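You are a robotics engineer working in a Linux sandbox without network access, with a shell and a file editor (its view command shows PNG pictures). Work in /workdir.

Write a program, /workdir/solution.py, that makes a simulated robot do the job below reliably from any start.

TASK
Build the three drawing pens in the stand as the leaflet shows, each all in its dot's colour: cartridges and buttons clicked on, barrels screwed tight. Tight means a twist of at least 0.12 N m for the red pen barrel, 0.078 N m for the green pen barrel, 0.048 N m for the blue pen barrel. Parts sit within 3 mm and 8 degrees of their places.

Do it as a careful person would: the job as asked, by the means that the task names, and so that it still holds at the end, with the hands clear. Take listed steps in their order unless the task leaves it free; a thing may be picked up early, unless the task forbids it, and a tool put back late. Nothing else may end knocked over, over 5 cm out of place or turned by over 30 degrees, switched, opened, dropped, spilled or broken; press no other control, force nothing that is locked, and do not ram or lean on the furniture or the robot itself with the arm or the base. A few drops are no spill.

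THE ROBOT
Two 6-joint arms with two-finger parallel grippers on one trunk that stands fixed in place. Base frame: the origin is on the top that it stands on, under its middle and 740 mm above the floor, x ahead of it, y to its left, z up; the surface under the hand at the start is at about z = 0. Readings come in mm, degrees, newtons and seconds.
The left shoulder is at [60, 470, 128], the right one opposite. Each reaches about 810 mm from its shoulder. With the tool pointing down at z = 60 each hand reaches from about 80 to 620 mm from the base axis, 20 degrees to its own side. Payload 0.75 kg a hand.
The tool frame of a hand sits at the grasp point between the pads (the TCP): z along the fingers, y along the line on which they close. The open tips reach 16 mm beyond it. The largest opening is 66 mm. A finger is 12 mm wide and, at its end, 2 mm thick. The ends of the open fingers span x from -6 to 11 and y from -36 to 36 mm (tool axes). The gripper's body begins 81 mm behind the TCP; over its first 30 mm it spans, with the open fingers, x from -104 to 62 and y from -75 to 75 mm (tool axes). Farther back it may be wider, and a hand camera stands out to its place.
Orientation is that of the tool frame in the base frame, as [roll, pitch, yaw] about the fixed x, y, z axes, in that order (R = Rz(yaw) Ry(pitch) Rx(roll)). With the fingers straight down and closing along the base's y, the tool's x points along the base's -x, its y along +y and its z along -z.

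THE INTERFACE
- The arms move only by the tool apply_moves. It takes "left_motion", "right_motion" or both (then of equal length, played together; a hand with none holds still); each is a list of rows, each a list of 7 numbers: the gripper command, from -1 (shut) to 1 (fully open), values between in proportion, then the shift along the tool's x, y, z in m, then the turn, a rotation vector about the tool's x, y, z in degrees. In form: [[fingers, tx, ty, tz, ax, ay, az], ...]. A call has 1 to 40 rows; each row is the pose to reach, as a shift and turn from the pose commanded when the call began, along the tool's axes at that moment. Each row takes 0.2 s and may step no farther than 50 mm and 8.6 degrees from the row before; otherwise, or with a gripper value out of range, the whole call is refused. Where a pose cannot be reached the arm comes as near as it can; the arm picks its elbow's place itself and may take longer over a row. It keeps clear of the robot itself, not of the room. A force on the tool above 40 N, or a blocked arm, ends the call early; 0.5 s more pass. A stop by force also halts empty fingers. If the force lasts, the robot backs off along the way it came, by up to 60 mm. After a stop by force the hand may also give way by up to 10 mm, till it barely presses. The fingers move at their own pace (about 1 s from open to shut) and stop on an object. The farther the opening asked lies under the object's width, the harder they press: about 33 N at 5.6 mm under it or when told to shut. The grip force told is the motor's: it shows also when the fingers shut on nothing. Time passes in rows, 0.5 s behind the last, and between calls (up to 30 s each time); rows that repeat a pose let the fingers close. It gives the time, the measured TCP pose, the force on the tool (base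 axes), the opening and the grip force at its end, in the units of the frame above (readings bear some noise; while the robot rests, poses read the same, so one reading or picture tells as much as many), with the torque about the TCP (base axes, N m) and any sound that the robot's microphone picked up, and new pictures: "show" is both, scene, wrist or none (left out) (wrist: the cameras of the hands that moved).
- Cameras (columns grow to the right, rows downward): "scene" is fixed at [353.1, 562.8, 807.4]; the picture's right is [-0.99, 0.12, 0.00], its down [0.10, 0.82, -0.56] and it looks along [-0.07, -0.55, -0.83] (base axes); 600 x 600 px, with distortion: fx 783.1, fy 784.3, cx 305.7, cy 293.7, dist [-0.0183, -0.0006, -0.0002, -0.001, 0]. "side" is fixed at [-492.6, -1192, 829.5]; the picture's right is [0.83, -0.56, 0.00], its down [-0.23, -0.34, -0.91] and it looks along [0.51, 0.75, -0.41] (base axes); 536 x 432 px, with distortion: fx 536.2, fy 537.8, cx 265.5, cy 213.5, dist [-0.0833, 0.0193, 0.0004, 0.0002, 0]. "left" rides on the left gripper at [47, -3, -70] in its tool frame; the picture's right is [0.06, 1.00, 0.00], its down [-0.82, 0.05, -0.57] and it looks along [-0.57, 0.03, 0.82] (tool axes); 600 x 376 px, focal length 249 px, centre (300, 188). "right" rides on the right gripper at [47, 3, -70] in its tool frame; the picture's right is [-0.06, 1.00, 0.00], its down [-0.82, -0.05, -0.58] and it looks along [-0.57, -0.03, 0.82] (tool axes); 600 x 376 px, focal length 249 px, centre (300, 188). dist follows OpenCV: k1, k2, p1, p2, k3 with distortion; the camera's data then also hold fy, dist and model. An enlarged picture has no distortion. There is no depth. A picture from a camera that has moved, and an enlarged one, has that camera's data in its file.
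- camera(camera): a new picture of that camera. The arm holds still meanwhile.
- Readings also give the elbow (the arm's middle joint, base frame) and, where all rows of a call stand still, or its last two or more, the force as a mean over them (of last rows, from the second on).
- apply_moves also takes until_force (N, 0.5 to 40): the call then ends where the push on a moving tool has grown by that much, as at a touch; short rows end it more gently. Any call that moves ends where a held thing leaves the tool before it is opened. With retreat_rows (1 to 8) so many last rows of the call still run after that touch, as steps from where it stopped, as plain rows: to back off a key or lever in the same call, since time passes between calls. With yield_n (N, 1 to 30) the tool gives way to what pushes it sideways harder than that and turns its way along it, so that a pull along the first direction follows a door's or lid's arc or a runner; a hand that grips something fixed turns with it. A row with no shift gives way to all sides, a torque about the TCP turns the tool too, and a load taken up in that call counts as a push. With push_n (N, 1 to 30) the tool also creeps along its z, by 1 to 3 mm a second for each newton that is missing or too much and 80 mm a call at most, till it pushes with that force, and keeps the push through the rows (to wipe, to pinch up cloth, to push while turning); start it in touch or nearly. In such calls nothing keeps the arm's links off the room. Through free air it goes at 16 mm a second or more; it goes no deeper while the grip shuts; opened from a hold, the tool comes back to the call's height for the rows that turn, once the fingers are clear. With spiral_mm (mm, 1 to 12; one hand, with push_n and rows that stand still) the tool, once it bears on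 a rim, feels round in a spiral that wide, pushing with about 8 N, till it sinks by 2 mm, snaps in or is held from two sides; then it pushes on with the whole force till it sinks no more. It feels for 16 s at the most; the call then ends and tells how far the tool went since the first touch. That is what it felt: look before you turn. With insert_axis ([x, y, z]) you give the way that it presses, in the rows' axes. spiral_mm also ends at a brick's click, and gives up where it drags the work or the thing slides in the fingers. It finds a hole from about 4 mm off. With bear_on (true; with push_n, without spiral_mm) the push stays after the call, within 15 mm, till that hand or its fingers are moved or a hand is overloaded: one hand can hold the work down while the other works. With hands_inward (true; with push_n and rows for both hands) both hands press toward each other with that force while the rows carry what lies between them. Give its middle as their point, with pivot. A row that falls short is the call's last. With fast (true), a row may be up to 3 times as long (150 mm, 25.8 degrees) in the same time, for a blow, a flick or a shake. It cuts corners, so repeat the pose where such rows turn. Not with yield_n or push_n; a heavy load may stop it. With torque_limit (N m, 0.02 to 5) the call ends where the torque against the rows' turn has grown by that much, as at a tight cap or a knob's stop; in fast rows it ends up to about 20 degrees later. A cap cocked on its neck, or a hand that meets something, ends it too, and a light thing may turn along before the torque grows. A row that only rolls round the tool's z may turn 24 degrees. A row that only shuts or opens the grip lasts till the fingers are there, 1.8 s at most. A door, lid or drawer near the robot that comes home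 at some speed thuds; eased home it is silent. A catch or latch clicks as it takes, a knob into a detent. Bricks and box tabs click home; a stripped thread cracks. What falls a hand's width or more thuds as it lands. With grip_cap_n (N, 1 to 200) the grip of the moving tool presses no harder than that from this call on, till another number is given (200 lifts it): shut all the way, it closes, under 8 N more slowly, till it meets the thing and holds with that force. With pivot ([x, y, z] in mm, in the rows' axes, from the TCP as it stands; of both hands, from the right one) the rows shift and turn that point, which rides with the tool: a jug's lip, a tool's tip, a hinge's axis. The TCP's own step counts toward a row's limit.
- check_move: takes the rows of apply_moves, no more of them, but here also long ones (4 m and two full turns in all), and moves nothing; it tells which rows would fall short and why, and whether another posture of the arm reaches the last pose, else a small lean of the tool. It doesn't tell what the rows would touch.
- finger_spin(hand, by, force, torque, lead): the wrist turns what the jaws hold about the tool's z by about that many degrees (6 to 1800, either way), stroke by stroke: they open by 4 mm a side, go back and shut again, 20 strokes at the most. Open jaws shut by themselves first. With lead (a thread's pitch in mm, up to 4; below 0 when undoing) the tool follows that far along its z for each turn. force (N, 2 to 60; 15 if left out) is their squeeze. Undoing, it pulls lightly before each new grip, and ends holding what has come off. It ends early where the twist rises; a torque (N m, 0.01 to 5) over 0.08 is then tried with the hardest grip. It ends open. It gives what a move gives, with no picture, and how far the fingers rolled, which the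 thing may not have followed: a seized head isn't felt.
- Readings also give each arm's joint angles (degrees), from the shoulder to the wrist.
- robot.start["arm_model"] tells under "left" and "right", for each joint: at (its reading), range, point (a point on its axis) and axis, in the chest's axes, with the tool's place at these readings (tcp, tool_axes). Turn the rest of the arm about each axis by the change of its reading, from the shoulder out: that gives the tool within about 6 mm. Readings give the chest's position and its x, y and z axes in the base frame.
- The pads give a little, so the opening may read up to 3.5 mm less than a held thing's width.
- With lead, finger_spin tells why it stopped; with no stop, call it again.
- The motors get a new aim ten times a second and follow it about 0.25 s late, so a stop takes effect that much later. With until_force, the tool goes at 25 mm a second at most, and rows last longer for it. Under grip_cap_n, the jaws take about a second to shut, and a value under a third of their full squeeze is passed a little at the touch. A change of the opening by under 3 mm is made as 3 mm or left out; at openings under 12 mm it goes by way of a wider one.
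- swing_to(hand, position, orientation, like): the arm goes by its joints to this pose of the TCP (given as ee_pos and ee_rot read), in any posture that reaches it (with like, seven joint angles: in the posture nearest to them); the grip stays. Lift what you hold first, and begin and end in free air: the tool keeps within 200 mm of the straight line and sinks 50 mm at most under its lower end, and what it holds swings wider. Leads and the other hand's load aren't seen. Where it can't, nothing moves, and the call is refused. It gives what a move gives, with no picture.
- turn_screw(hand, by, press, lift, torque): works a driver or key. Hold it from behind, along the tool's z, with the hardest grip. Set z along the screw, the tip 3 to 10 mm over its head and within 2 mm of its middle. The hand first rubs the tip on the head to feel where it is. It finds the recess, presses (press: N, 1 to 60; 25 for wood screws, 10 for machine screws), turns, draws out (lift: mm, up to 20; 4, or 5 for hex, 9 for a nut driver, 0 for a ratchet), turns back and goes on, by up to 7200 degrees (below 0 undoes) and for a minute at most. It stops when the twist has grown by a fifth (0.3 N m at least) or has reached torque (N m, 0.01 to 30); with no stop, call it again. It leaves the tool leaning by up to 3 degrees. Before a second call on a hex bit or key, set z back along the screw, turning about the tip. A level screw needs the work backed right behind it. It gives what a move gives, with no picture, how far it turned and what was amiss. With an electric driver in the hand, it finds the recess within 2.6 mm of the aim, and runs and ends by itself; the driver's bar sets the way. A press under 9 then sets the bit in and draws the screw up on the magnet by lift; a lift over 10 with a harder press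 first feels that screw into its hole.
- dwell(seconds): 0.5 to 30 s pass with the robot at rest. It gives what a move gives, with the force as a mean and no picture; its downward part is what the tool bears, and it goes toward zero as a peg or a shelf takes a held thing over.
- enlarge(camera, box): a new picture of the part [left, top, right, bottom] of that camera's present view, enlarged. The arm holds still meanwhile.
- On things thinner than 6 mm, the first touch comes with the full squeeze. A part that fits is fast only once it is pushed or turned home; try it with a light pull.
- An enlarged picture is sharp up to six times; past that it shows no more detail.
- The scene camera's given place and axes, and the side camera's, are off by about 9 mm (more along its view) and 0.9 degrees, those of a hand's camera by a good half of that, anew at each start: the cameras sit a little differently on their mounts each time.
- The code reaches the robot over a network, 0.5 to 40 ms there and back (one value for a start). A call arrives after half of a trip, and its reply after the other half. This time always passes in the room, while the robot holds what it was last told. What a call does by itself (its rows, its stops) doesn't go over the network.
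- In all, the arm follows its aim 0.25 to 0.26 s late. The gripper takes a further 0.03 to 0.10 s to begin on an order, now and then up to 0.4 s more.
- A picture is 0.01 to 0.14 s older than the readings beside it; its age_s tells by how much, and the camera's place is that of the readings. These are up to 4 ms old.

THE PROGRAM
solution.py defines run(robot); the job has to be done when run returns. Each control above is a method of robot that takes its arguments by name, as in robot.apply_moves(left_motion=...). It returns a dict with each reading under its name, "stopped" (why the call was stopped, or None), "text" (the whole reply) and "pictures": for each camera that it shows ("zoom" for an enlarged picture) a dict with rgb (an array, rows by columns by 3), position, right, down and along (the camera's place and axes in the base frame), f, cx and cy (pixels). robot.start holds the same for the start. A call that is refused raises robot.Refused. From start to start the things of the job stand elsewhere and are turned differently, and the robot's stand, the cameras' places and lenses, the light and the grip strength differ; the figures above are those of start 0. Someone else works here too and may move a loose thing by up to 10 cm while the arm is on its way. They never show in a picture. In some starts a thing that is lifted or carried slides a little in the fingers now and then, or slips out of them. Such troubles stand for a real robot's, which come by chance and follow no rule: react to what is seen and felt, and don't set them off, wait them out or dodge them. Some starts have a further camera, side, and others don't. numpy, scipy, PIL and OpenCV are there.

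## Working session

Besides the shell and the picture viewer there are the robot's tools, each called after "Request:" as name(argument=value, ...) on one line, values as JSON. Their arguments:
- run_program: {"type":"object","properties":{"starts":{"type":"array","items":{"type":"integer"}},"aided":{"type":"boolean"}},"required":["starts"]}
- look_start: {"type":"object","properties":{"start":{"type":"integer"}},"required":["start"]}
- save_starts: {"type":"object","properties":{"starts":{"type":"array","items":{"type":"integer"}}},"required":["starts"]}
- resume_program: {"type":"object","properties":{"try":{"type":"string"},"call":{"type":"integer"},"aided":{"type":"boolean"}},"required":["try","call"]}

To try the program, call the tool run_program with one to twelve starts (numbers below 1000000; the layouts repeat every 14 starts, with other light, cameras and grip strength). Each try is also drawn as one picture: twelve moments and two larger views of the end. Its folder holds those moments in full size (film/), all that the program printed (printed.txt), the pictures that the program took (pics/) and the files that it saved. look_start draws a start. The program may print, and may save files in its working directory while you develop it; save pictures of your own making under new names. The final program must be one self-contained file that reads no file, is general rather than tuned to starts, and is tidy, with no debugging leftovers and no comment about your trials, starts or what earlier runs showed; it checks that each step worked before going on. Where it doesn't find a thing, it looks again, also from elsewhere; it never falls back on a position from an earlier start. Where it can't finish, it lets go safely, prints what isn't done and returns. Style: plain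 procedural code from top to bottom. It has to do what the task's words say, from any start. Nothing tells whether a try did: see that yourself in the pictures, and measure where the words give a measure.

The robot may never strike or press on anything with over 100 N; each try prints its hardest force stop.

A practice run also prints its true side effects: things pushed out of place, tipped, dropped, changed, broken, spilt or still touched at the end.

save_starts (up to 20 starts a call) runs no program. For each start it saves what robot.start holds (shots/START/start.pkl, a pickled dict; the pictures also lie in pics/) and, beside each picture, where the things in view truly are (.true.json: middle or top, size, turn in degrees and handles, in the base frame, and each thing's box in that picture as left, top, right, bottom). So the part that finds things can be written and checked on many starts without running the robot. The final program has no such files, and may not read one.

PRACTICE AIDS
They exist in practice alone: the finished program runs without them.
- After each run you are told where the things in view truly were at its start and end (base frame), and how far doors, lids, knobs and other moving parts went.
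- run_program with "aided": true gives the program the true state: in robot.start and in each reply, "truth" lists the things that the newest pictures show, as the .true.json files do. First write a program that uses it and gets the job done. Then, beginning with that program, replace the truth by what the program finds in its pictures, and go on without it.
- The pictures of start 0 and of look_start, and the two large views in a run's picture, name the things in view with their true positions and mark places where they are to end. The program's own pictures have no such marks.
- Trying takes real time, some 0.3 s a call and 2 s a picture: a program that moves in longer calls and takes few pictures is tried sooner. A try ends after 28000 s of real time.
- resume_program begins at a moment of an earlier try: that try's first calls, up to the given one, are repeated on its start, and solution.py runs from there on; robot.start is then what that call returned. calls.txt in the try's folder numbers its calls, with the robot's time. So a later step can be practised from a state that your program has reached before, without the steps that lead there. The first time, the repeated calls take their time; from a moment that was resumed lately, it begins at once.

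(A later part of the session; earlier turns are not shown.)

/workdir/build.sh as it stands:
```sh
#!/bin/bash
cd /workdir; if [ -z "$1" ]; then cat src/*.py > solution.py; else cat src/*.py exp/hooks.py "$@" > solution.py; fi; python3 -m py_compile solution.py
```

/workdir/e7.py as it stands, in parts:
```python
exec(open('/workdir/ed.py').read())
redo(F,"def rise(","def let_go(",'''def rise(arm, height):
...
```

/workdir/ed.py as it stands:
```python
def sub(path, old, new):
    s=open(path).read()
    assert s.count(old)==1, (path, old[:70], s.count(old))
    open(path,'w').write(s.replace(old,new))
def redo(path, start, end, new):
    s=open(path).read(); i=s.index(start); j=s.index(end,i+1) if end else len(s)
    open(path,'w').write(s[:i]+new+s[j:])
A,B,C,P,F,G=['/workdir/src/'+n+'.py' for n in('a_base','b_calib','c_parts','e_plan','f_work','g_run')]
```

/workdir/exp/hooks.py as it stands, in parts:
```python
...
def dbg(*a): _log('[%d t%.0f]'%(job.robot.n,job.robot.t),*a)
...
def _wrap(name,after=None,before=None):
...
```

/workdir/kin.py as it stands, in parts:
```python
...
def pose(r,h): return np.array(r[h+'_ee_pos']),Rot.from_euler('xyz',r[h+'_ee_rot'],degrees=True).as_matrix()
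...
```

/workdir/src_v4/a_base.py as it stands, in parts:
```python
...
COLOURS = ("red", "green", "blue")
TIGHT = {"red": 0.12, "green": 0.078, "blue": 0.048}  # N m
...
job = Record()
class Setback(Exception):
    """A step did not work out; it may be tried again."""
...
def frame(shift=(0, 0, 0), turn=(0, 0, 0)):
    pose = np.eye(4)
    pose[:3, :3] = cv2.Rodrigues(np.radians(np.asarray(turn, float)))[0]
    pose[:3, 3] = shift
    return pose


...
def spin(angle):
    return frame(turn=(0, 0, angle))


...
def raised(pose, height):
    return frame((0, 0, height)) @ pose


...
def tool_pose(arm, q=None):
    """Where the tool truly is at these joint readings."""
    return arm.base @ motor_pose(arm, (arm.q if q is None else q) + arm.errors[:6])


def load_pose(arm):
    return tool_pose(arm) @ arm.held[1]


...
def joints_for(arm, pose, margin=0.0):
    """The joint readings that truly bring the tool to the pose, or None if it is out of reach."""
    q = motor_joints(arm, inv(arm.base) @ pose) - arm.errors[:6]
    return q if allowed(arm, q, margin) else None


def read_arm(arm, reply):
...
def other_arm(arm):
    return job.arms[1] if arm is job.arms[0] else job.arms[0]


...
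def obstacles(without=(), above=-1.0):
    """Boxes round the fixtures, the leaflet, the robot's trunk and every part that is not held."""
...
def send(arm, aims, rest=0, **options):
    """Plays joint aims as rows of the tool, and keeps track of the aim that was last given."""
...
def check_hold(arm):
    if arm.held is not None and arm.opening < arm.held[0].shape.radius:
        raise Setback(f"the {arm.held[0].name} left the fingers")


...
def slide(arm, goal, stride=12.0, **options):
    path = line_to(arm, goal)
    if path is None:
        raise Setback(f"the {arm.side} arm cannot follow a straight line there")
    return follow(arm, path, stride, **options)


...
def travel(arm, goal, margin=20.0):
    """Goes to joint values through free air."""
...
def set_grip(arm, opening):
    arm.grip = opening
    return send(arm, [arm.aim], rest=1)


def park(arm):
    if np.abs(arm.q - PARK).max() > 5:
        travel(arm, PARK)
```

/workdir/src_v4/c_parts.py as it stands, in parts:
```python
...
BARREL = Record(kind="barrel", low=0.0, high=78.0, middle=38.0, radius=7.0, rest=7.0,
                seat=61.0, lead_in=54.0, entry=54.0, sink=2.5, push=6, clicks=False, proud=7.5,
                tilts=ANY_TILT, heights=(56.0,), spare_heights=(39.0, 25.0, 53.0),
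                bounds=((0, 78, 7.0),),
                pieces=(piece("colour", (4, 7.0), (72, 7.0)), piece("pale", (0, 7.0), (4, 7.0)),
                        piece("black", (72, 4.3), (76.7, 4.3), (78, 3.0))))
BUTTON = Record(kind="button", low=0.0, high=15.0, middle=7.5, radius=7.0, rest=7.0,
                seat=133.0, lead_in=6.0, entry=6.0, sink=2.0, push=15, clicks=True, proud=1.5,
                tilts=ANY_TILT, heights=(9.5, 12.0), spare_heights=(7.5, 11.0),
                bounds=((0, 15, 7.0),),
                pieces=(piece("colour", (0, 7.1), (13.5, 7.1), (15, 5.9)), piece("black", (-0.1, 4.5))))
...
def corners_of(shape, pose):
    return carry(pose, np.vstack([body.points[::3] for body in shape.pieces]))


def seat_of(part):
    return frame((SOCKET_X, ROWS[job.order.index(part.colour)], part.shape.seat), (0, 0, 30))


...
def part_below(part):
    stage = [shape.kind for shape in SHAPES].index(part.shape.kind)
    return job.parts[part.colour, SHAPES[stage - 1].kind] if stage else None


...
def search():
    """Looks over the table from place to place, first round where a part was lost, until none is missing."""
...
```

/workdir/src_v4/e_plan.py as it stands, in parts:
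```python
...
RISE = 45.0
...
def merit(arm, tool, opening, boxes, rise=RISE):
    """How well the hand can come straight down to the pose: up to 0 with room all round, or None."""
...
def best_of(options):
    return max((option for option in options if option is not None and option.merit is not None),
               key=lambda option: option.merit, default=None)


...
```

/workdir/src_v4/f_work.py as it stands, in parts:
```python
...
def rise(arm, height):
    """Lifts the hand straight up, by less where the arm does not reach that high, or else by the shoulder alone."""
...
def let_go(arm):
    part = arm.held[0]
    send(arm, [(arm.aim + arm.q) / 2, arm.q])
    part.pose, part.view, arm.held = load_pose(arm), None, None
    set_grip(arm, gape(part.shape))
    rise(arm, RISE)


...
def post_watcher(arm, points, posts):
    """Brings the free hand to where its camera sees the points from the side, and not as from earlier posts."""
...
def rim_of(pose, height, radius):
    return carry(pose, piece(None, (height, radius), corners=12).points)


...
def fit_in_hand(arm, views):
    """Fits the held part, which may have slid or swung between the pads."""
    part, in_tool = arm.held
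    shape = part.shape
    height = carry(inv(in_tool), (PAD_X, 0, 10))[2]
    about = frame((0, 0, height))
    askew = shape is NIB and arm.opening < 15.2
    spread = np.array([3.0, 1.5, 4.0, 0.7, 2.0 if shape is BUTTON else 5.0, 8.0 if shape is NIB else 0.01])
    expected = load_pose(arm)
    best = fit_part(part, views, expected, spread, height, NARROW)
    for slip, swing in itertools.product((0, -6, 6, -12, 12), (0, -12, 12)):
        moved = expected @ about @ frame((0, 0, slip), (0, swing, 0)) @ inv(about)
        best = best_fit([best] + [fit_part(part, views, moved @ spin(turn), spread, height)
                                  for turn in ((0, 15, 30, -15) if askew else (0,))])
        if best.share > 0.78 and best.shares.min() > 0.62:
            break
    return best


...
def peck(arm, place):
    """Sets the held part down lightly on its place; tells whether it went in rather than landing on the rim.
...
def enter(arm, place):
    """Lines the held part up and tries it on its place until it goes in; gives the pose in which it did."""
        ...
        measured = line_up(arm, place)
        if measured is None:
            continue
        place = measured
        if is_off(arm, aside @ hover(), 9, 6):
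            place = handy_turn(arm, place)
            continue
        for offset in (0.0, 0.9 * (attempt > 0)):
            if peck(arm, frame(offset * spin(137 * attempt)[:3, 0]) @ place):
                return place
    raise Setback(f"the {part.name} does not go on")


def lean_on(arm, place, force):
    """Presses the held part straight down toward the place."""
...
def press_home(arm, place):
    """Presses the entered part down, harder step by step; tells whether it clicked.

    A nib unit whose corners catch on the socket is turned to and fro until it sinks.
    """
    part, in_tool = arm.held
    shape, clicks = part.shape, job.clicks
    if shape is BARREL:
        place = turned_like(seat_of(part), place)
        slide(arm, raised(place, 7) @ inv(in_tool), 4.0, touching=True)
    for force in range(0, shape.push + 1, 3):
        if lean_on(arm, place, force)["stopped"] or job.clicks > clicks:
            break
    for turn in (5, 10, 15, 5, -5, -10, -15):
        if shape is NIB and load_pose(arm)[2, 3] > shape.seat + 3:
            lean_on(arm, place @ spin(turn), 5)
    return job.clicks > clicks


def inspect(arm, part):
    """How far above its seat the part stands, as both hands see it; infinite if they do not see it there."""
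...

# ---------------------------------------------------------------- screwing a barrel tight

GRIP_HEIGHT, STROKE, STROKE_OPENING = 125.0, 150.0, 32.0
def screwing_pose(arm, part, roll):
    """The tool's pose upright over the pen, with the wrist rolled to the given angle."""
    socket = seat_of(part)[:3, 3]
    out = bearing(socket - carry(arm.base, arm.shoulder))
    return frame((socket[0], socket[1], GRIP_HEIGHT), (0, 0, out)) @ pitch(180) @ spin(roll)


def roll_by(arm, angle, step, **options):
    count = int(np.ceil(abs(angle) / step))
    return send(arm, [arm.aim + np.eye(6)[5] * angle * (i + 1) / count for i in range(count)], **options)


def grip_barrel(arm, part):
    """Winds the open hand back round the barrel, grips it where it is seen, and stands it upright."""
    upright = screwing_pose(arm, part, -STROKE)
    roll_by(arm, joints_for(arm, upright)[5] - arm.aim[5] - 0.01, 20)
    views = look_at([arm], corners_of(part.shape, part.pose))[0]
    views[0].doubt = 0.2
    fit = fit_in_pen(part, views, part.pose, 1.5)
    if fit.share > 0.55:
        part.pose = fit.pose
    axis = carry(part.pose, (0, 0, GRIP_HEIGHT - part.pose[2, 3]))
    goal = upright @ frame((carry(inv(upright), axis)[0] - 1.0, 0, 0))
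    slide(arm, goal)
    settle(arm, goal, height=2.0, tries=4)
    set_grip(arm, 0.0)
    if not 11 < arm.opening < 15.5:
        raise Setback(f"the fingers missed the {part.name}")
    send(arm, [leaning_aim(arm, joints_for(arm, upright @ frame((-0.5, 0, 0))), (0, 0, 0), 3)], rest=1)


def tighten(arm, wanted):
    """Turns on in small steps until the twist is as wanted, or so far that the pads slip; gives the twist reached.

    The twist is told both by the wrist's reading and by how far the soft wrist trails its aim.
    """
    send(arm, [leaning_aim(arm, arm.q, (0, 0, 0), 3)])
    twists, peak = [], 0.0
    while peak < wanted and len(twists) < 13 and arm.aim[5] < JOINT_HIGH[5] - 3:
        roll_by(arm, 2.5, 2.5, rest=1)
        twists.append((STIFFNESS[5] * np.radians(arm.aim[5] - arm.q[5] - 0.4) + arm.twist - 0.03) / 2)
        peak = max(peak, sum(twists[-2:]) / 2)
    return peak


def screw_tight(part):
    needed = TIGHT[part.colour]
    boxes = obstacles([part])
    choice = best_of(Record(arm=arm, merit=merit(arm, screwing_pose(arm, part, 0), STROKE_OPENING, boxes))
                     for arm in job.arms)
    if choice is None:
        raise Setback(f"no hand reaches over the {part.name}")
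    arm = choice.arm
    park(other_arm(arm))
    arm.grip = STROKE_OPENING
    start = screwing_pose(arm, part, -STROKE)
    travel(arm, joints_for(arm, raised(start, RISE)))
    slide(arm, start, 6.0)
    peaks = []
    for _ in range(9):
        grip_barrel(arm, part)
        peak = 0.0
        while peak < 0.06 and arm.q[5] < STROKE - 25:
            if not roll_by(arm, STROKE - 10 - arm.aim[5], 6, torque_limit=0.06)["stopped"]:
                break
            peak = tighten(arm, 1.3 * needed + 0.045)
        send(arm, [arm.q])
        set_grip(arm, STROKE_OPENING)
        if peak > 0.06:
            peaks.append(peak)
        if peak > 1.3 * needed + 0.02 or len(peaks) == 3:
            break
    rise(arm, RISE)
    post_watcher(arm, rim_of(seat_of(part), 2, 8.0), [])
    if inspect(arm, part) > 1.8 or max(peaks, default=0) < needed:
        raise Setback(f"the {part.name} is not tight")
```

```bash
cd /workdir && sed -n 247,300p runs/037_start57/log.txt | cut -c1-200; awk '$1>=773 && $1<=790' runs/037_start57/moves.txt | cut -c1-200; echo; echo "n calls to click in press:"; grep -h "press True" runs/03[3-7]_start*/log.txt | awk '{print $6}' | sort -n | uniq -c
```

```text
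[749 t1457] BEGIN red button
[749 t1457] plan red button right build merit -1.0 tilt 30 q [  71.   34.   60.  -12.   58. -157.] cpu 0.6
[753 t1471]   rest red button o [  92.5 -283.3   12.4] mid [  92.5 -283.3   19.9] ax [0.1 0.4] head 70 sc 112 sh [0.94 0.92] shift [-0.  -0.   0.1  1.3]
[763 t1481] picked 13.3
[767 t1498]   post [-0.55 -0.79 -0.26] dist 194 cpu 1.0
[772 t1499]   pen red barrel o [ 7.7 59.7 60.6] mid [ 7.6 59.7 98.6] ax [-0.1 -0.1] head -119 sc 227 sh [0.88 0.96] shift [-0.3  0.1  0.1 -0.5] cut [1.0, 1.0]
[772 t1499]   hand red button o [ 18.2  71.8 146.9] mid [ 18.3  72.  154.4] ax [0.5 1.3] head 69 sc 59 sh [0.89 0.92] shift [ 0.  0. -0.  0.] cut [ 0.2  0.3  1.8 -0.1 -0.4  0. ] open 13.3
[775 t1503]   peck IN n 3 [0.6 1.4 1.7] [-0.2  0.4]
[781 t1508]   press False n 6 [ 0.5  0.3 -0.3] [-0.1 -0.3]
[787 t1527]   post [-0.55 -0.79 -0.26] dist 193 cpu 0.9
[792 t1528]   pen red barrel o [ 6.5 58.  61.2] mid [ 4.3 54.8 99. ] ax [-3.3 -4.9] head -124 sc 273 sh [0.9  0.98] shift [-0.1 -0.2  0.3  0.4] [1.0, 1.0]
[792 t1528]   hand red button o [ 16.6  72.1 153.3] mid [ 17.6  73.3 160.7] ax [7.5 9. ] head 50 sc 49 sh [0.86 0.89] shift [ 0. -0. -0. -0.] cut [  1.4  -0.1   0.1  -0.  -11.6  -0. ] open 13.3
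[792 t1528]   handy [ 0. -0.  0.  0.  0.  0.]
[799 t1532]   pen red barrel o [ 6.5 57.9 61.6] mid [ 4.3 54.7 99.4] ax [-3.2 -4.7] head -124 sc 274 sh [0.93 0.99] shift [-0.2 -0.2  0.3  0.1] [1.0, 1.0]
[799 t1532]   hand red button o [ 10.3  64.1 154.3] mid [ 10.3  64.1 161.8] ax [-0.1 -0. ] head -164 sc 35 sh [0.82 0.72] shift [ 0.  0. -0.  0.] cut [ 0.2  0.   0.4  0.   0.  -0. ] open 13.3
[810 t1541]   peck rim n 11 [-0.4  0.9  4.7] [-0.8  0.8]
[818 t1547]   peck IN n 8 [ 1.1 -0.3  1.9] [0.2 0.6]
[824 t1553]   press False n 6 [-0.   0.7  0.1] [-0.3 -0.4]
[830 t1573]   post [-0.55 -0.79 -0.26] dist 191 cpu 1.0
[835 t1574]   pen red barrel o [ 7.6 59.4 61.5] mid [ 7.7 59.7 99.5] ax [0.3 0.4] head 55 sc 268 sh [0.94 0.98] shift [-0.2 -0.2  0.1 -0.3] cut [1.0, 1.0]
[835 t1574]   hand red button o [ 18.   73.5 155.6] mid [ 18.   73.4 163.1] ax [-0.  -0.3] head -98 sc 47 sh [0.86 0.86] shift [0. 0. 0. 0.] cut [ 0.2 -0.   0.6  0.   0.3 -0. ] open 13.3
[838 t1578]   peck IN n 3 [-0.2  1.1  3.4] [-0.   0.6]
   [841 t1580 apply_moves]  ['heard: snap']
[841 t1580]   press True n 3 [0.7 1.9 0.5] [-0.4 -0.2]
[847 t1585]   pen red button o [  8.1  60.4 133.2] mid [  8.   60.3 140.7] ax [-0.9 -1. ] head -134 sc 65 sh [0.93 0.74] shift [-0.  -0.   0.2  0.1] [0.3, 1.0]
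[847 t1585]   inspect 0.2
[847 t1585] DONE red button
[847 t1585] BEGIN green button
[847 t1585] plan green button right build merit -0.7 tilt 15 q [  67.   33.   58.   -7.   76. -153.] cpu 0.8
[852 t1605]   rest green button o [ 71.6 -74.4  11.8] mid [ 71.6 -74.4  19.3] ax [-0.3  0.2] head 143 sc 134 sh [0.95 0.96] shift [-0.   0.   0.2 -0.6]
[860 t1614] picked 13.3
[865 t1635]   post [-0.09 -0.96 -0.26] dist 191 cpu 0.8
[870 t1635]   pen green barrel o [ 8.  -0.1 61.3] mid [ 7.9 -0.1 99.3] ax [-0.1 -0. ] head -177 sc 81 sh [0.9  0.93] shift [-0.  -0.  -0.2 -0.2] cut [0.3, 1.0]
[870 t1635]   hand green button o [ -7.1 -10.7 155.6] mid [ -7.  -10.6 163.1] ax [0.5 0.5] head 44 sc 46 sh [0.76 0.88] shift [-0.  0.  0.  0.] cut [-0.8  0.5  1.8 -0.  -0.7 -0. ] open 13.3
[875 t1640]   peck rim n 5 [0.3 1.7 4.9] [-0.4  0. ]
[886 t1649]   peck IN n 11 [ 0.7 -1.3  1.2] [1.  1.2]
   [887 t1650 apply_moves]  ['heard: snap']
[887 t1650]   press True n 1 [1.6 0.7 0.1] [0.1 0.2]
[893 t1654]   pen green button o [  8.2   0.4 130.9] mid [  8.2   0.4 138.4] ax [-0.2  0.4] head 116 sc 45 sh [0.71 0.8 ] shift [-0.  -0.  -0.2 -0. ] [0.3, 1.0]
[893 t1654]   inspect -2.1
[893 t1654] DONE green button
[893 t1654] BEGIN blue button
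[893 t1654] plan blue button right build merit -0.1 tilt 0 q [62. 33. 56. -0. 91. 60.] cpu 0.9
[898 t1672]   rest blue button o [ -89.1 -152.1   12.3] mid [ -89.1 -152.1   19.8] ax [-0.1  0. ] head 168 sc 131 sh [0.92 0.96] shift [-0.   0.   0.1  0.4]
[907 t1682] picked 13.3
[912 t1699]   post [-0.65 -0.71 -0.26] dist 244 cpu 0.7
[917 t1700]   pen blue barrel o [  8.  -59.8  61.3] mid [  7.9 -59.9  99.3] ax [-0.1 -0.1] head -111 sc 340 sh [0.89 0.98] shift [-0.1 -0.1 -0.3 -0.2] [0.3, 1.0]
[917 t1700]   hand blue button o [ 18.2 -59.4 151.4] mid [ 18.4 -59.4 158.9] ax [0.9 0.1] head 6 sc 57 sh [0.82 0.93] shift [ 0.  -0.   0.1  0. ] cut [ 0.7 -0.4 -0.5 -0.1  0.6  0. ] open 13.3
[920 t1703]   peck IN n 3 [-0.2  0.1  3.7] [0.4 0.6]
   [921 t1704 apply_moves]  ['heard: snap']
[921 t1704]   press True n 1 [-0.3 -0.  -0. ] [0.3 0.4]
[927 t1708]   pen blue button o [  7.4 -60.1 133.6] mid [  7.5 -60.1 141.1] ax [0.6 0.4] head 32 sc 48 sh [0.68 0.78] shift [ 0.   0.  -0.1 -0. ] [0.3, 1.0]
[927 t1708]   inspect 0.6
[927 t1708] DONE blue button
773 1501 right 4 enter/peck/slide/follow [296.6, 94.3, 153.4] [70.8, 34.6, 0.0, 58.1, -12.8, 60.0, -157.4] [7.8, 21.8, 3.1] 13.3
774 1502 right 1 enter/peck/slide/follow [296.6, 95.1, 153.6] [70.9, 34.2, 0.0, 59.0, -12.9, 58.9, -157.1] [8.3, 22.3, 2.3] 13.3
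775 1503 right 2 finish/build_in/enter/peck [296.9, 96.8, 148.4] [70.9, 34.8, 0.0, 59.0, -12.9, 58.2, -157.4] [-4.9, -14.5, 0.4] 13.3
776 1504 right 2 finish/build_in/press_home/lean_on [297.6, 98.2, 148.3] [70.8, 34.4, 0.0, 60.1, -13.2, 56.6, -157.2] [4.0, 14.5, 11.8] 13.3
777 1504 right 2 finish/build_in/press_home/lean_on [297.4, 97.1, 148.1] [70.8, 34.0, 0.0, 60.7, -13.2, 56.1, -156.9] [-1.0, -1.0, 10.5] 13.3
778 1505 right 2 finish/build_in/press_home/lean_on [297.0, 96.3, 148.3] [70.8, 34.0, 0.0, 60.7, -13.1, 56.4, -157.1] [-0.8, -3.4, 10.2] 13.3
779 1506 right 2 finish/build_in/press_home/lean_on [296.8, 95.7, 147.7] [70.8, 34.0, 0.0, 60.7, -13.1, 56.7, -157.0] [-1.9, -7.4, 12.7] 13.3
780 1507 right 2 finish/build_in/press_home/lean_on [296.8, 95.7, 147.5] [70.8, 34.0, 0.0, 60.7, -12.8, 56.7, -157.0] [-0.7, -1.2, 17.0] 13.3
781 1508 right 2 finish/build_in/press_home/lean_on [296.8, 95.5, 146.3] [70.7, 34.0, 0.0, 60.9, -12.8, 56.4, -157.0] [3.3, 9.8, 23.5] 13.6
782 1510 right 4 finish/build_in/rise/follow [294.3, 95.5, 166.1] [70.9, 33.6, 0.0, 57.8, -12.2, 60.0, -157.9] [1.2, 3.8, -6.1] 13.3
783 1516 left 30 enter/park/travel/follow [350.2, 469.4, 284.4] [-0.5, -15.4, 0.0, 95.8, 0.9, 94.9, -0.2] [8.7, 0.1, 4.8] 65.7
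784 1518 right 8 finish/build_in/enter/travel/follow [297.5, 96.0, 173.4] [70.6, 33.7, 0.0, 56.3, -12.0, 60.9, -158.3] [0.8, 2.9, 5.2] 13.3
785 1519 right 1 finish/build_in/enter/slide/follow [296.1, 94.7, 166.1] [70.8, 33.9, 0.0, 57.1, -12.5, 60.8, -158.1] [0.7, 2.4, 4.2] 13.3
786 1520 right 2 finish/build_in/enter/slide/follow [306.1, 107.8, 167.5] [70.2, 38.5, 0.0, 48.8, -11.5, 64.6, -159.6] [-5.7, -16.6, -3.5] 13.3
787 1527 left 30 enter/post_watcher/travel/follow [363.2, 181.4, 201.6] [20.2, 17.2, 0.0, 91.3, 56.5, 93.4, -110.9] [-8.4, 4.8, 0.6] 65.7
788 1528 left 1 build_in/enter/line_up/line_up/look_at/snap [363.3, 181.3, 201.7] [20.2, 17.2, 0.0, 91.2, 56.5, 93.4, -110.9] [-7.7, 3.2, -0.3] 65.7
788 1528 right 1 build_in/enter/line_up/line_up/look_at/snap [306.4, 108.8, 167.3] [70.2, 38.6, 0.0, 48.7, -11.4, 64.3, -159.7] [-1.7, -5.2, 0.7] 13.3

n calls to click in press:
     49 1
     22 2
     33 3
      9 4
      1 5
```

```bash
cd /workdir && cat > clk.py <<'E'
import glob,re,sys
# where were snaps heard, by calling function, per part kind
from collections import Counter
c=Counter(); rows=[]
for f in sorted(glob.glob('runs/0[23]*_start*/log.txt')):
    try: mv={int(l.split()[0]):l.split()[4] for l in open(f.replace('log','moves')) if l.split()[0].isdigit()}
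    except: continue
    kind=None; last=None
    for l in open(f):
        m=re.search(r'BEGIN (\w+) (\w+)',l)
        if m: kind=m[2]
        m=re.search(r'\[(\d+) t\d+ apply_moves\].*heard: ([^\']*)',l)
        if m: c[kind,m[2],'/'.join(mv.get(int(m[1]),'?').split('/')[-2:])]+=1
        m=re.search(r'press (\w+) n (\d+)',l)
        if m and kind in('button','cartridge'): c[kind,'press',m[1],int(m[2])]+=1
for k in sorted(c,key=str): print(k,c[k])
E
python3 clk.py
```

```text
('button', 'press', 'False', 6) 2
('button', 'press', 'True', 1) 33
('button', 'press', 'True', 2) 2
('button', 'press', 'True', 3) 1
('button', 'snap', 'press_home/lean_on') 36
('cartridge', 'press', 'True', 2) 9
('cartridge', 'press', 'True', 3) 19
('cartridge', 'press', 'True', 4) 7
('cartridge', 'press', 'True', 5) 1
('cartridge', 'snap', 'press_home/lean_on') 36
```

```bash
cd /workdir && cat > solution.py <<'E'
def run(robot):
    print([l for l in robot.start["text"].splitlines() if not l.startswith(("chest", "right_"))])
E
```

```text
(no output)
```

Request:
resume_program(try="038_start77", call=742)

```text
start 77: the program ran to its end; ended at 1403 s after 0 calls; force stops 0; side effects: dp button green is still touched; picture: runs/039_start77/film.png
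truly, at the start (base frame, mm): red nib unit middle [369.0, 263.0, 20.0], turned 113.0 degrees; green nib unit middle [357.0, 168.0, 20.0], turned -49.0 degrees; blue nib unit middle [222.0, 343.0, 20.0], turned -82.0 degrees; red ink cartridge middle [395.0, 210.0, 40.0], turned -90.0 degrees; red pen barrel middle [395.0, -130.0, 55.0], turned -90.0 degrees; red end button middle [206.0, -113.0, 20.0], turned 179.0 degrees; green ink cartridge middle [395.0, 320.0, 40.0], turned -90.0 degrees; green pen barrel middle [395.0, -185.0, 55.0], turned -90.0 degrees; green end button middle [436.0, 90.0, 20.0], turned -30.0 degrees; blue ink cartridge middle [395.0, 265.0, 40.0], turned -90.0 degrees; blue pen barrel middle [395.0, -240.0, 55.0], turned -90.0 degrees; blue end button middle [202.0, -160.0, 20.0], turned -157.0 degrees; pen stand middle [345.0, 40.0, 30.0], turned -90.0 degrees; pen parts board middle [345.0, 40.0, 19.0], turned -90.0 degrees
truly, at the end (base frame, mm): red nib unit middle [352.0, 100.0, 47.0], turned -153.0 degrees; green nib unit middle [352.0, 40.0, 46.0], turned 27.0 degrees; blue nib unit middle [352.0, -20.0, 47.0], turned -33.0 degrees; red ink cartridge middle [352.0, 100.0, 91.0], turned -112.0 degrees; red pen barrel middle [352.0, 100.0, 100.0], turned -146.0 degrees; red end button middle [352.0, 100.0, 141.0], turned -132.0 degrees; green ink cartridge middle [352.0, 40.0, 91.0], turned -125.0 degrees; green pen barrel middle [352.0, 40.0, 100.0], turned 150.0 degrees; green end button middle [352.0, 40.0, 141.0], turned 60.0 degrees; blue ink cartridge middle [352.0, -20.0, 91.0], turned 107.0 degrees; blue pen barrel middle [352.0, -20.0, 100.0], turned 69.0 degrees; blue end button middle [202.0, -160.0, 20.0], turned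 -157.0 degrees; pen stand middle [344.0, 40.0, 30.0], turned -90.0 degrees; pen parts board middle [345.0, 40.0, 19.0], turned -90.0 degrees; drawing pen set leaflet middle [620.0, 8.0, 133.0], turned -90.0 degrees
['time_s: 1403.5', 'left_ee_pos: [355.6, 46.9, 154.4]', 'left_ee_rot: [177.4, -3.0, -131.9]', 'left_force: [-11.0, 16.0, -2.3]', 'left_moment: [-0.34, -0.14, 0.01]', 'left_opening: 13.3', 'left_finger_force: 33.3', 'left_joint angles: [53.7, 35.6, 0.0, 51.2, 3.6, 95.0, 102.0]', 'left_elbow: [191.9, 290.0, 337.1]', "left joints allow a turn about the tool's z of: [270.0, -70.0]", 'heard: snap']
```

```bash
cd /workdir && ./build.sh && grep -n "seated\|clicks" src/*.py | cut -c1-170; cat src/c_parts.py | sed -n 40,400p
```

```text
src/a_base.py:195:    job.clicks += any("snap" in line or "click" in line for line in reply["text"].splitlines() if "heard" in line)
src/c_parts.py:18:             seat=39.0, lead_in=29.0, entry=9.0, sink=1.4, push=9, clicks=False, proud=1.5,
src/c_parts.py:25:                   seat=67.0, lead_in=7.0, entry=7.0, sink=1.0, push=21, clicks=True, proud=1.5,
src/c_parts.py:30:                seat=61.0, lead_in=54.0, entry=54.0, sink=2.5, push=6, clicks=False, proud=7.5,
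src/c_parts.py:36:                seat=133.0, lead_in=6.0, entry=6.0, sink=2.0, push=15, clicks=True, proud=1.5,
src/c_parts.py:78:    return not part.shape.clicks and part.pose[2, 2] > 0.98 and norm(offset[:2]) < 6 and offset[2] < part.shape.proud
src/f_work.py:310:    shape, clicks = part.shape, job.clicks
src/f_work.py:315:        if lean_on(arm, place, force)["stopped"] or job.clicks > clicks:
src/f_work.py:320:    return job.clicks > clicks
src/f_work.py:341:            part.seated = True
src/f_work.py:355:        if press_home(arm, enter(arm, plan.place)) or not shape.clicks:
src/f_work.py:361:    part.seated = shape.clicks
src/f_work.py:363:    if not shape.clicks and height >= shape.proud:
src/f_work.py:367:    part.seated = True
src/g_run.py:52:    if not part.seated:
src/g_run.py:60:    job.robot, job.stand, job.clicks = robot, np.eye(4), 0
src/g_run.py:62:                                              view=None, last_seen=None, shifted=False, begun=False, seated=False,
SHAPES = (NIB, CARTRIDGE, BARREL, BUTTON)

# How far a part may be from where it is expected: along, then about its own x, y and z.
STANDING = np.array([5, 5, 0.7, 0.7, 0.7, 0.01])
LYING = np.array([0.7, 5, 5, 20, 2, 0.01])
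LEANING = np.array([5, 5, 5, 15, 15, 15])
NARROW = (2.0, 1.5, 1.0)  # how far from an outline edges are sought, round by round, when the pose is nearly known


def lying(shape, middle, heading):
    """The pose of a part that lies on its side, with its upper end toward the heading."""
    place = (middle[0], middle[1], floor_at(middle) + shape.rest)
    return frame(place, (0, 0, heading)) @ pitch(90) @ frame((0, 0, -shape.middle))


def is_lying(pose):
    return abs(pose[2, 2]) < 0.8


def flipped(shape, pose):
    return pose @ frame((0, 0, shape.middle)) @ pitch(180) @ frame((0, 0, -shape.middle))


def middle_of(shape, pose):
    return carry(pose, (0, 0, shape.middle))


def corners_of(shape, pose):
    return carry(pose, np.vstack([body.points[::3] for body in shape.pieces]))


def seat_of(part):
    return frame((SOCKET_X, ROWS[job.order.index(part.colour)], part.shape.seat), (0, 0, 30))


def in_place(part):
    """Whether the part is one that needs no click and stands on its seat."""
    offset = part.pose[:3, 3] - seat_of(part)[:3, 3]
    return not part.shape.clicks and part.pose[2, 2] > 0.98 and norm(offset[:2]) < 6 and offset[2] < part.shape.proud


def part_below(part):
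    stage = [shape.kind for shape in SHAPES].index(part.shape.kind)
    return job.parts[part.colour, SHAPES[stage - 1].kind] if stage else None


def missing():
    held = [arm.held[0] for arm in job.arms if arm.held is not None]
    return [part for part in job.parts.values() if part.pose is None and not any(part is load for load in held)]


# ---------------------------------------------------------------- fitting a part to pictures

def outline(shape, pose, view):
    """For each piece, points a millimetre apart on its outline, and their normals into the piece."""
    eye = carry(inv(pose), view.pose[:3, 3])
    step = view.f / norm(eye - (0, 0, shape.middle))
    hulls = []
    for body in shape.pieces:
        pixels = project(view, carry(pose, body.points))
        order = cv2.convexHull(pixels.astype(np.float32), returnPoints=False).ravel()
        sides = pixels[np.roll(order, -1)] - pixels[order]
        hulls.append(Record(body=body, order=order, pixels=pixels[order], lengths=norm(sides, axis=1),
                            inward=unit(sides)[:, ::-1] * (-1, 1)))
    for hull in hulls:
        run = np.r_[0, np.cumsum(hull.lengths)]
        places = np.arange(step / 2, run[-1], step)
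        side = np.searchsorted(run, places) - 1
        share = ((places - run[side]) / hull.lengths[side])[:, None]
        corners = hull.body.points[hull.order]
        points = corners[side] * (1 - share) + np.roll(corners, -1, axis=0)[side] * share
        pixels = project(view, carry(pose, points))
        free = np.ones(len(points), bool)
        for other in hulls:
            inside = ((pixels[:, None] - other.pixels) * other.inward).sum(2).min(1) > -0.3 * step
            beyond = (eye[2] - points[:, 2]) * (other.body.middle - hull.body.middle) > 0
            free &= ~(inside & beyond)
        yield hull.body.skin, points[free], hull.inward[side][free]


def find_edges(part, pose, view, solids, shift, width):
    """The picture's edges within width of the part's outline, how much of that shows, and where it is coloured."""
    eye = view.pose[:3, 3]
    scale = view.f / norm(middle_of(part.shape, pose) - eye)
    found, tints, in_sight, cut_off = [np.zeros((0, 8))], [], 0, 0
    for skin, points, normals in outline(part.shape, pose, view):
        placed = carry(pose, points)
        pixels = project(view, placed) + (shift[:2] + shift[2] * normals) * scale
        framed = in_picture(view, pixels) & ~blocked(eye, placed, view.hands)
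        shown = framed & ~blocked(eye, placed, solids)
        in_sight, cut_off = in_sight + shown.sum(), cut_off + (~framed).sum()
        if shown.any():
            points, pixels, normals = points[shown], pixels[shown], normals[shown]
            offsets, there = edges_across(view, part.colour if skin == "colour" else skin, pixels, normals,
                                          max(width * scale, 2.0), scale)
            found.append(np.c_[points, pixels + offsets[:, None] * normals, normals, offsets][there])
            if skin == "colour":
                within = pixels[:, None] + np.array([[1.5], [3.0]]) * scale * normals[:, None]
                tints += list(sample(layer(view, part.colour), within).max(1) > 0.06)
    found = np.vstack(found)
    return Record(points=found[:, :3], pixels=found[:, 3:5], normals=found[:, 5:7], scale=scale, in_sight=in_sight,
                  cut_off=cut_off, agreeing=(np.abs(found[:, 7]) < 0.4 * scale + 0.4).sum(), tints=tints)


def fit_part(part, views, guess, spread, pivot=None, widths=(4.0, 2.5, 1.5, 1.0)):
    """Moves the part about a point on its axis until its outline lies on the pictures' edges.

    In each picture the outline may also be shifted a little, and narrowed by blur.
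    """
    loads = [box for arm in job.arms if arm.held is not None and arm.held[0] is not part
             for box in boxes_round(arm.held[0].shape, load_pose(arm))]
    solids = box_planes(obstacles([other for other in job.parts.values() if other is part or (
        other.begun and other.colour == part.colour and other.shape.seat < part.shape.seat)]))
    solids = np.vstack([solids, box_planes(stack(loads))]) if loads else solids
    about = frame((0, 0, part.shape.middle if pivot is None else pivot))
    spread = np.r_[spread, np.ravel([(view.doubt, view.doubt, 0.12) for view in views])]

    def placed(values):
        return guess @ about @ nudge(values[:6]) @ inv(about)

    def edges_at(values, width):
        return [find_edges(part, placed(values), view, solids, shift, width)
                for view, shift in zip(views, values[6:].reshape(-1, 3))]

    def misses(values):
        pose = placed(values)
        return np.concatenate([(((project(view, carry(pose, edge.points)) - edge.pixels) / edge.scale + shift[:2])
                                * edge.normals).sum(1) + shift[2]
                               for view, edge, shift in zip(views, edges, values[6:].reshape(-1, 3))])

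    change = np.zeros(len(spread))
    for reach in widths:
        edges = edges_at(change, reach)
        change = robust_fit(misses, change, spread, max(0.2, reach / 4))[0]
    edges = edges_at(change, 0.8)
    agreeing, in_sight, cut_off = np.array([(edge.agreeing, edge.in_sight, edge.cut_off) for edge in edges]).T
    coloured = min(2 * np.mean(sum((edge.tints for edge in edges), [True])), 1.0)
    share = agreeing.sum() / (in_sight.sum() + 4)
    return Record(part=part, pose=placed(change), share=share, score=agreeing.sum() * coloured * share ** 2,
                  shares=(agreeing + 3) / (in_sight + 6), whole=cut_off.sum() < 0.2 * in_sight.sum(),
                  shifts=change[6:].reshape(-1, 3)[:, :2])


NO_FIT = Record(share=0, score=0, shares=np.zeros(1), whole=False)


def best_fit(fits):
    return max(fits, key=lambda fit: fit.score, default=NO_FIT)


def fit_resting(views, guesses):
    """The best of the guesses (part, pose) for a part that stands or lies; with two views it may also lean."""
    def refit(part, pose, **options):
        fit = fit_part(part, views, pose, LYING if is_lying(pose) else STANDING, **options)
        fit.score *= 1.25 if pose[2, 2] > 0.8 else 1.0
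        return fit

    rough = sorted((refit(*guess, widths=(5.0, 3.0)) for guess in guesses), key=lambda fit: -fit.score)[:4]
    fits = [refit(fit.part, pose) for fit in rough for pose in (fit.pose, flipped(fit.part.shape, fit.pose))
            if pose is fit.pose or is_lying(pose) or fit.part.shape is BUTTON]
    fits += [refit(*guess, widths=NARROW) for guess in guesses[:1]]
    for fit in sorted(fits, key=lambda fit: -fit.score)[:3]:
        if best_fit(fits).share < 0.8:
            fits += [refit(fit.part, frame(1.5 * spin(turn)[:3, 0]) @ fit.pose, widths=NARROW)
                     for turn in range(0, 360, 60)]
    firm = best_fit(fits)
    if len(views) < 2 or not fits or firm.shares.min() > 0.85:
        return firm
    seen = best_fit(fit_part(fit.part, views[:1], fit.pose, LEANING) for fit in fits)
    nearer = unit(views[0].pose[:3, 3] - middle_of(seen.part.shape, seen.pose))
    leaning = best_fit(fit_part(seen.part, views, frame(step * nearer) @ seen.pose, LEANING, widths=(5, 4, 3, 2, 1))
                       for step in (-5, 0, 5, 10, 15))
    return leaning if leaning.score > 1.3 * firm.score else firm


# ---------------------------------------------------------------- finding the parts

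def guesses_for(part, view, blob):
    """Poses of the part that would show as this patch of colour."""
    shape, centre = part.shape, blob.mean(0)
    poses = []
    for level in {top for *_, top in FIXTURES}:
        upright, flat = on_level(view, centre, level + shape.middle), on_level(view, blob, level + shape.rest)
        if floor_at(upright) == level and shape is not NIB:
            poses.append(frame(upright - (0, 0, shape.middle)))
        if floor_at(flat.mean(0)) == level:
            longest = bearing(np.linalg.eigh(np.cov(flat[:, :2].T))[1][:, 1])
            turns = range(0, 180, 30) if shape is NIB or shape is BUTTON else (0,)
            poses += [lying(shape, flat.mean(0), longest + turn) for turn in turns]
    places = [frame(hole) for hole in RACK_HOLES if shape is CARTRIDGE or shape is BARREL]
    places += [raised(seat_of(part), rise) for rise in (0, 4, 8) if part.begun]
    for pose in places:
        middle = middle_of(shape, pose)
        if norm(on_level(view, centre, middle[2]) - middle) < 30:
            poses.append(pose)
    return [(part, pose) for pose in poses]


def unexplained(view, colour, blob):
    """What is left of a patch without the dots and the parts whose places are known."""
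    known = [corners_of(part.shape, part.pose) for part in job.parts.values()
             if part.colour == colour and part.pose is not None]
    known.append(piece(colour, (0, 9.0)).points + DOTS[job.order.index(colour)])
    mask = np.zeros(view.rgb.shape[:2], np.uint8)
    for points in known:
        cv2.fillConvexPoly(mask, cv2.convexHull(project(view, points).astype(np.int32)), 1)
    columns, rows = blob.astype(int).T
    return blob[cv2.dilate(mask, np.ones((7, 7), np.uint8))[rows, columns] == 0]


def spot_parts(arm):
    """Takes a close look at each patch of colour in the hand's view that may be a missing part."""
    view = snap(arm)[0]
    gauge(arm, view)
    eye, screens = view.pose[:3, 3], np.vstack([box_planes(stack([leaflet_box()])), view.hands])
    for colour in COLOURS:
        for blob in blobs(view, colour):
            wanted = [part for part in missing() if part.colour == colour]
            blob = unexplained(view, colour, blob)
            if not wanted or len(blob) < 14 or not in_picture(view, blob).all():
                continue
            spots = on_level(view, blob, BOARD_TOP + 7)
            spot = spots.mean(0)
            if norm(spot - eye) > 480 or np.ptp(spots, axis=0).max() > 170 or blocked(eye, spot[None], screens)[0]:
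                continue
            close = zoom(arm.side, view, spots, 22.0)
            fit = fit_resting([close], [guess for part in wanted for guess in guesses_for(part, view, blob)])
            if fit.whole and fit.share > 0.62 and fit.score > 20:
                fit.part.pose, fit.part.view = fit.pose, close
    return view


def lookouts(spots):
    """Postures from which a hand looks down on the table, each with the spots that it sees well from there."""
    found, solids = [], box_planes(obstacles())
    for arm, x, y in itertools.product(job.arms, (-90, 70), (-280, -100, 100, 280)):
        steep = [q for q, way in viewpoints(arm, np.array([x, y, BOARD_TOP]), 290, 70.0) if way[2] < -0.8]
        for q in steep[::len(steep) // 20 + 1]:
            tool = tool_pose(arm, q)
            eye = carry(tool, arm.mount[:3, 3])
            seen = in_field(tool @ arm.mount, spots) & (norm(spots - eye, axis=1) < 420)
            seen &= unit(spots - eye)[:, 2] < -0.65
            seen[seen] = ~blocked(eye, spots[seen], np.vstack([solids, hand_planes(tool, FULL_OPENING - 12)]))
            found.append(Record(arm=arm, q=q, seen=seen))
    return found


def search():
    """Looks over the table from place to place, first round where a part was lost, until none is missing."""
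    spots = np.array([(x, y, floor_at((x, y)) + 10) for x in range(-250, 160, 25) for y in range(-450, 451, 25)])
    weights = np.where(spots[:, 2] > BOARD_TOP, 1.0, 0.2)
    for part in missing():
        if part.last_seen is not None:
            weights += 12 * np.exp(-norm(spots[:, :2] - part.last_seen[:2], axis=1) / 70)
    options = lookouts(spots)
    for _ in range(14):
        if not missing():
            return
        best = max(options, key=lambda o: weights[o.seen].sum() * (1 - 0.1 * effort(o.arm, o.q)))
        options = [o for o in options if o.arm is not best.arm or np.abs(o.q - best.q).max() > 12]
        weights[best.seen] *= 0.2
        park(other_arm(best.arm))
        best.arm.grip = FULL_OPENING
        travel(best.arm, best.q, 45.0)
        spot_parts(best.arm)


def lose(part, pose):
    part.last_seen, part.pose, part.view = middle_of(part.shape, pose), None, None


def look_again(arm, part):
    """Measures a resting part from close by, together with the picture that it was found in; else looks round."""
    close = look_at([arm], corners_of(part.shape, part.pose))[0][0]
    close.doubt = 0.3
    guesses = [(part, part.pose)]
    for blob in blobs(close, part.colour)[:1]:
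        guesses += guesses_for(part, close, blob[::5])
    if part.view is not None:
        part.view.doubt = 2.0
        fit = fit_resting([close, part.view], guesses)
        if fit.shares.min() > 0.45 and fit.score > 15:
            part.pose = fit.pose
            return
    fit = fit_resting([close], guesses)
    if fit.share > 0.5 and fit.score > 15:
        part.pose, part.view = fit.pose, close
    else:
        lose(part, part.pose)
        spot_parts(arm)
```

```bash
cd /workdir && cat > lean.py <<'E'
import glob,re,numpy as np
out=[]
for f in sorted(glob.glob('runs/0[23]*_start*/log.txt')):
    prev=''
    for l in open(f):
        if 'inspect' in l and ('button' in prev or 'barrel' in prev) and ' pen ' in prev:
            m=re.search(r'pen (\w+) (\w+) o \[(.*?)\] mid \[(.*?)\] ax \[(.*?)\]',prev)
            mid=np.array(m[4].split(),float); y=min((60,0,-60),key=lambda y:abs(y-mid[1]))
            out.append((m[2],round(float(np.hypot(mid[0]-8,mid[1]-y)),1),round(float(mid[2]),1),f[5:16],m[1]))
        prev=l
for k in('button','barrel'):
    v=sorted([o for o in out if o[0]==k],key=lambda o:-o[1]); print(k,len(v),np.percentile([o[1] for o in v],[50,90,99]),v[:6])
E
python3 lean.py; sed -n 1,60p exp/askew.py; cat exp/full.py
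```

```text
button 108 [0.3   0.53  1.179] [('button', 1.2, 140.8, '032_start21', 'red'), ('button', 1.2, 138.0, '033_start28', 'green'), ('button', 0.9, 141.1, '032_start21', 'green'), ('button', 0.8, 141.0, '032_start27', 'green'), ('button', 0.7, 138.4, '032_start15', 'green'), ('button', 0.7, 139.7, '032_start18', 'blue')]
barrel 231 [0.2  0.5  0.84] [('barrel', 0.9, 102.9, '032_start18', 'green'), ('barrel', 0.9, 103.1, '032_start25', 'green'), ('barrel', 0.9, 102.9, '032_start25', 'blue'), ('barrel', 0.7, 103.7, '032_start21', 'green'), ('barrel', 0.7, 103.0, '032_start23', 'green'), ('barrel', 0.6, 102.7, '030_start1/', 'green')]

_line_up=line_up; _seen=set()
def line_up(arm,place):
    r=_line_up(arm,place); part=arm.held[0]
    if r is not None and part.shape is NIB and part.name not in _seen:
        _seen.add(part.name); e={'red':24,'green':-26,'blue':28}[part.colour]*(1 if job.robot.start['pictures']['scene']['position'][0]%2<1 else -1)
        dbg('PLACE ERROR',e); r=r@spin(e)
    return r
```

```bash
cd /workdir && cat > tmp_e.py <<'E'
exec(open('/workdir/ed.py').read())
sub(A,'''    job.clicks += any("snap" in line or "click" in line for line in reply["text"].splitlines() if "heard" in line)
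    for arm in job.arms:
        read_arm(arm, reply)
''','''    """Reads both arms. A snap, in whichever move it is heard, tells that the held part has clicked on."""
    snapped = any("snap" in line or "click" in line for line in reply["text"].splitlines() if "heard" in line)
    for arm in job.arms:
        read_arm(arm, reply)
        if snapped and arm.held is not None and arm.held[0].shape.clicks:
            arm.held[0].seated = True
''')
sub(F,'''            if peck(arm, frame(offset * spin(137 * attempt)[:3, 0]) @ place):
''','''            if peck(arm, frame(offset * spin(137 * attempt)[:3, 0]) @ place) or part.seated:
''')
sub(F,'''    """Presses the entered part down, harder step by step; tells whether it clicked.
''','''    """Presses the entered part down, harder step by step, and no more once it has clicked.
''')
sub(F,'''    shape, clicks = part.shape, job.clicks
''','''    shape = part.shape
''')
sub(F,'''        if lean_on(arm, place, force)["stopped"] or job.clicks > clicks:
''','''        if part.seated or lean_on(arm, place, force)["stopped"]:
''')
sub(F,'''    return job.clicks > clicks
''','')
sub(F,'''        if press_home(arm, enter(arm, plan.place)) or not shape.clicks:
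''','''        press_home(arm, enter(arm, plan.place))
        if part.seated or not shape.clicks:
''')
sub(F,'''    part.seated = shape.clicks
''','')
sub(F,'''# ---------------------------------------------------------------- screwing a barrel tight
''','''# ---------------------------------------------------------------- screwing a barrel tight, standing a pen upright
''')
sub(F,'''def grip_barrel(arm, part):
''','''def reach_round(part):
    """Brings the better placed hand down round the barrel, open and wound back; gives its arm."""
    boxes = obstacles([other for other in job.parts.values() if other.begun and other.colour == part.colour])
    choice = best_of(Record(arm=arm, merit=merit(arm, screwing_pose(arm, part, 0), STROKE_OPENING, boxes))
                     for arm in job.arms)
    if choice is None:
        raise Setback(f"no hand reaches over the {part.name}")
    arm = choice.arm
    park(other_arm(arm))
    arm.grip = STROKE_OPENING
    start = screwing_pose(arm, part, -STROKE)
    travel(arm, joints_for(arm, raised(start, RISE)))
    slide(arm, start, 6.0)
    return arm


def grip_barrel(arm, part):
''')
sub(F,'''def tighten(arm, wanted):
''','''def release_barrel(arm):
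    send(arm, [arm.q])
    set_grip(arm, STROKE_OPENING)


def tighten(arm, wanted):
''')
s=open(F).read()
s=s[:s.index('def screw_tight(part):')]+'''def screw_tight(part):
    arm, needed, peaks = reach_round(part), TIGHT[part.colour], []
    for _ in range(9):
        grip_barrel(arm, part)
        peak = 0.0
        while peak < 0.06 and arm.q[5] < STROKE - 25:
            if not roll_by(arm, STROKE - 10 - arm.aim[5], 6, torque_limit=0.06)["stopped"]:
                break
            peak = tighten(arm, 1.3 * needed + 0.045)
        release_barrel(arm)
        if peak > 0.06:
            peaks.append(peak)
        if peak > 1.3 * needed + 0.02 or len(peaks) == 3:
            break
    rise(arm, RISE)
    post_watcher(arm, rim_of(seat_of(part), 2, 8.0), [])
    if inspect(arm, part) > 1.8 or max(peaks, default=0) < needed:
        raise Setback(f"the {part.name} is not tight")


def leans(part):
    return norm(part.pose[:2, 3] - seat_of(part)[:2, 3]) > 2


def stand_upright(button):
    """Takes a finished pen that leans in its socket by the barrel, and stands it upright."""
    barrel = part_below(button)
    barrel.pose = button.pose @ frame((0, 0, BARREL.seat - BUTTON.seat))
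    arm = reach_round(barrel)
    grip_barrel(arm, barrel)
    release_barrel(arm)
    button.pose, barrel.pose = seat_of(button), seat_of(barrel)
    rise(arm, RISE + 10)
    post_watcher(arm, corners_of(BUTTON, button.pose), [])
    inspect(arm, button)
    if leans(button):
        raise Setback(f"the {button.colour} pen leans")


'''
open(F,'w').write(s)
sub(G,'''    if arm.held is not None and arm.opening < arm.held[0].shape.radius:
''','''    if arm.held is not None and arm.held[0].seated:
        let_go(arm)
    if arm.held is not None and arm.opening < arm.held[0].shape.radius:
''')
sub(G,'''        screw_tight(part)
''','''        screw_tight(part)
    if part.shape is BUTTON and leans(part):
        stand_upright(part)
''')
sub(G,"job.robot, job.stand, job.clicks = robot, np.eye(4), 0","job.robot, job.stand = robot, np.eye(4)")
E
python3 tmp_e.py && diff <(cat src_v4/*.py) <(cat src/*.py) | grep -c '^[<>]'; tail -c 300 src_v4/f_work.py | cat -A | tail -5; cat exp/drops.py; grep -n "RISE =" src/*.py
```

```text
83
    post_watcher(arm, rim_of(seat_of(part), 2, 8.0), [])$
    if inspect(arm, part) > 1.8 or max(peaks, default=0) < needed:$
        raise Setback(f"the {part.name} is not tight")$
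$
$
_follow=follow; _todo={}
def follow(arm,path,*a,**k):
    if not _todo:
        rng=np.random.default_rng(int(abs(job.robot.start['left_ee_pos'][0]*10+job.robot.start['pictures']['scene']['position'][0]*100)))
        _todo['rng']=rng
        for s in SHAPES: _todo[COLOURS[rng.integers(3)],s.kind]=rng.uniform(0,1)
    if arm.held is not None and _key(arm.held[0]) in _todo and len(path)>8:
        i=max(1,int(_todo.pop(_key(arm.held[0]))*len(path)))
        _follow(arm,path[:i],*a,**k)
        dbg('RELEASE',arm.held[0].name,np.round(middle_of(arm.held[0].shape,tool_pose(arm)@arm.held[1])))
        set_grip(arm,26); set_grip(arm,0.); check_hold(arm)
        return _follow(arm,path[i-1:],*a,**k)
    return _follow(arm,path,*a,**k)
src/e_plan.py:3:RISE = 45.0
```

```bash
cd /workdir && cat > tmp_e.py <<'E'
exec(open('/workdir/ed.py').read())
sub(F,"def reach_round(part):","def reach_round(part, opening):")
sub(F,"screwing_pose(arm, part, 0), STROKE_OPENING, boxes))\n                     for arm in job.arms)","screwing_pose(arm, part, 0), opening, boxes))\n                     for arm in job.arms)")
sub(F,"    arm.grip = STROKE_OPENING\n    start","    arm.grip = opening\n    start")
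sub(F,"reach_round(part), TIGHT","reach_round(part, STROKE_OPENING), TIGHT")
sub(F,"reach_round(barrel)","reach_round(barrel, STROKE_OPENING + 12)")
E
python3 tmp_e.py; cat > exp/lean.py <<'E'

_inj={}
def _choice():
    if not _inj:
        rng=np.random.default_rng(int(abs(job.robot.start['left_ee_pos'][0]*10+job.robot.start['pictures']['scene']['position'][0]*100)))
        o=rng.permutation(3); _inj.update(rng=rng,lean={COLOURS[o[0]],COLOURS[o[1]]},early={COLOURS[o[1]],COLOURS[o[2]]})
    return _inj
_let_go=let_go
def let_go(arm):
    part=arm.held[0]; c=_choice()
    if part.shape is BUTTON and part.seated and part.colour in c['lean']:
        c['lean'].discard(part.colour); a=c['rng'].uniform(0,360); d=c['rng'].uniform(7,11)
        slide(arm,frame(d*spin(a)[:3,0])@tool_pose(arm),3.0,touching=True); dbg('LEANED',round(a),round(d,1),load_pose(arm)[:3,3])
    _let_go(arm)
_peck=peck
def peck(arm,place):
    r=_peck(arm,place); part=arm.held[0]
    if r and part.shape is BUTTON and part.colour in _choice()['early']:
        lean_on(arm,place,0); dbg('EARLY',part.seated); return not part.seated
    return r
_wrap('stand_upright',lambda r,t,b: dbg('UPRIGHT',b.pose[:3,3]),lambda b: dbg('LEANS',b.pose[:3,3]))
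E
./build.sh exp/full.py exp/lean.py && awk 'length>120' src/*.py; grep -n "job.clicks" solution.py
```

```text
(no output)
```

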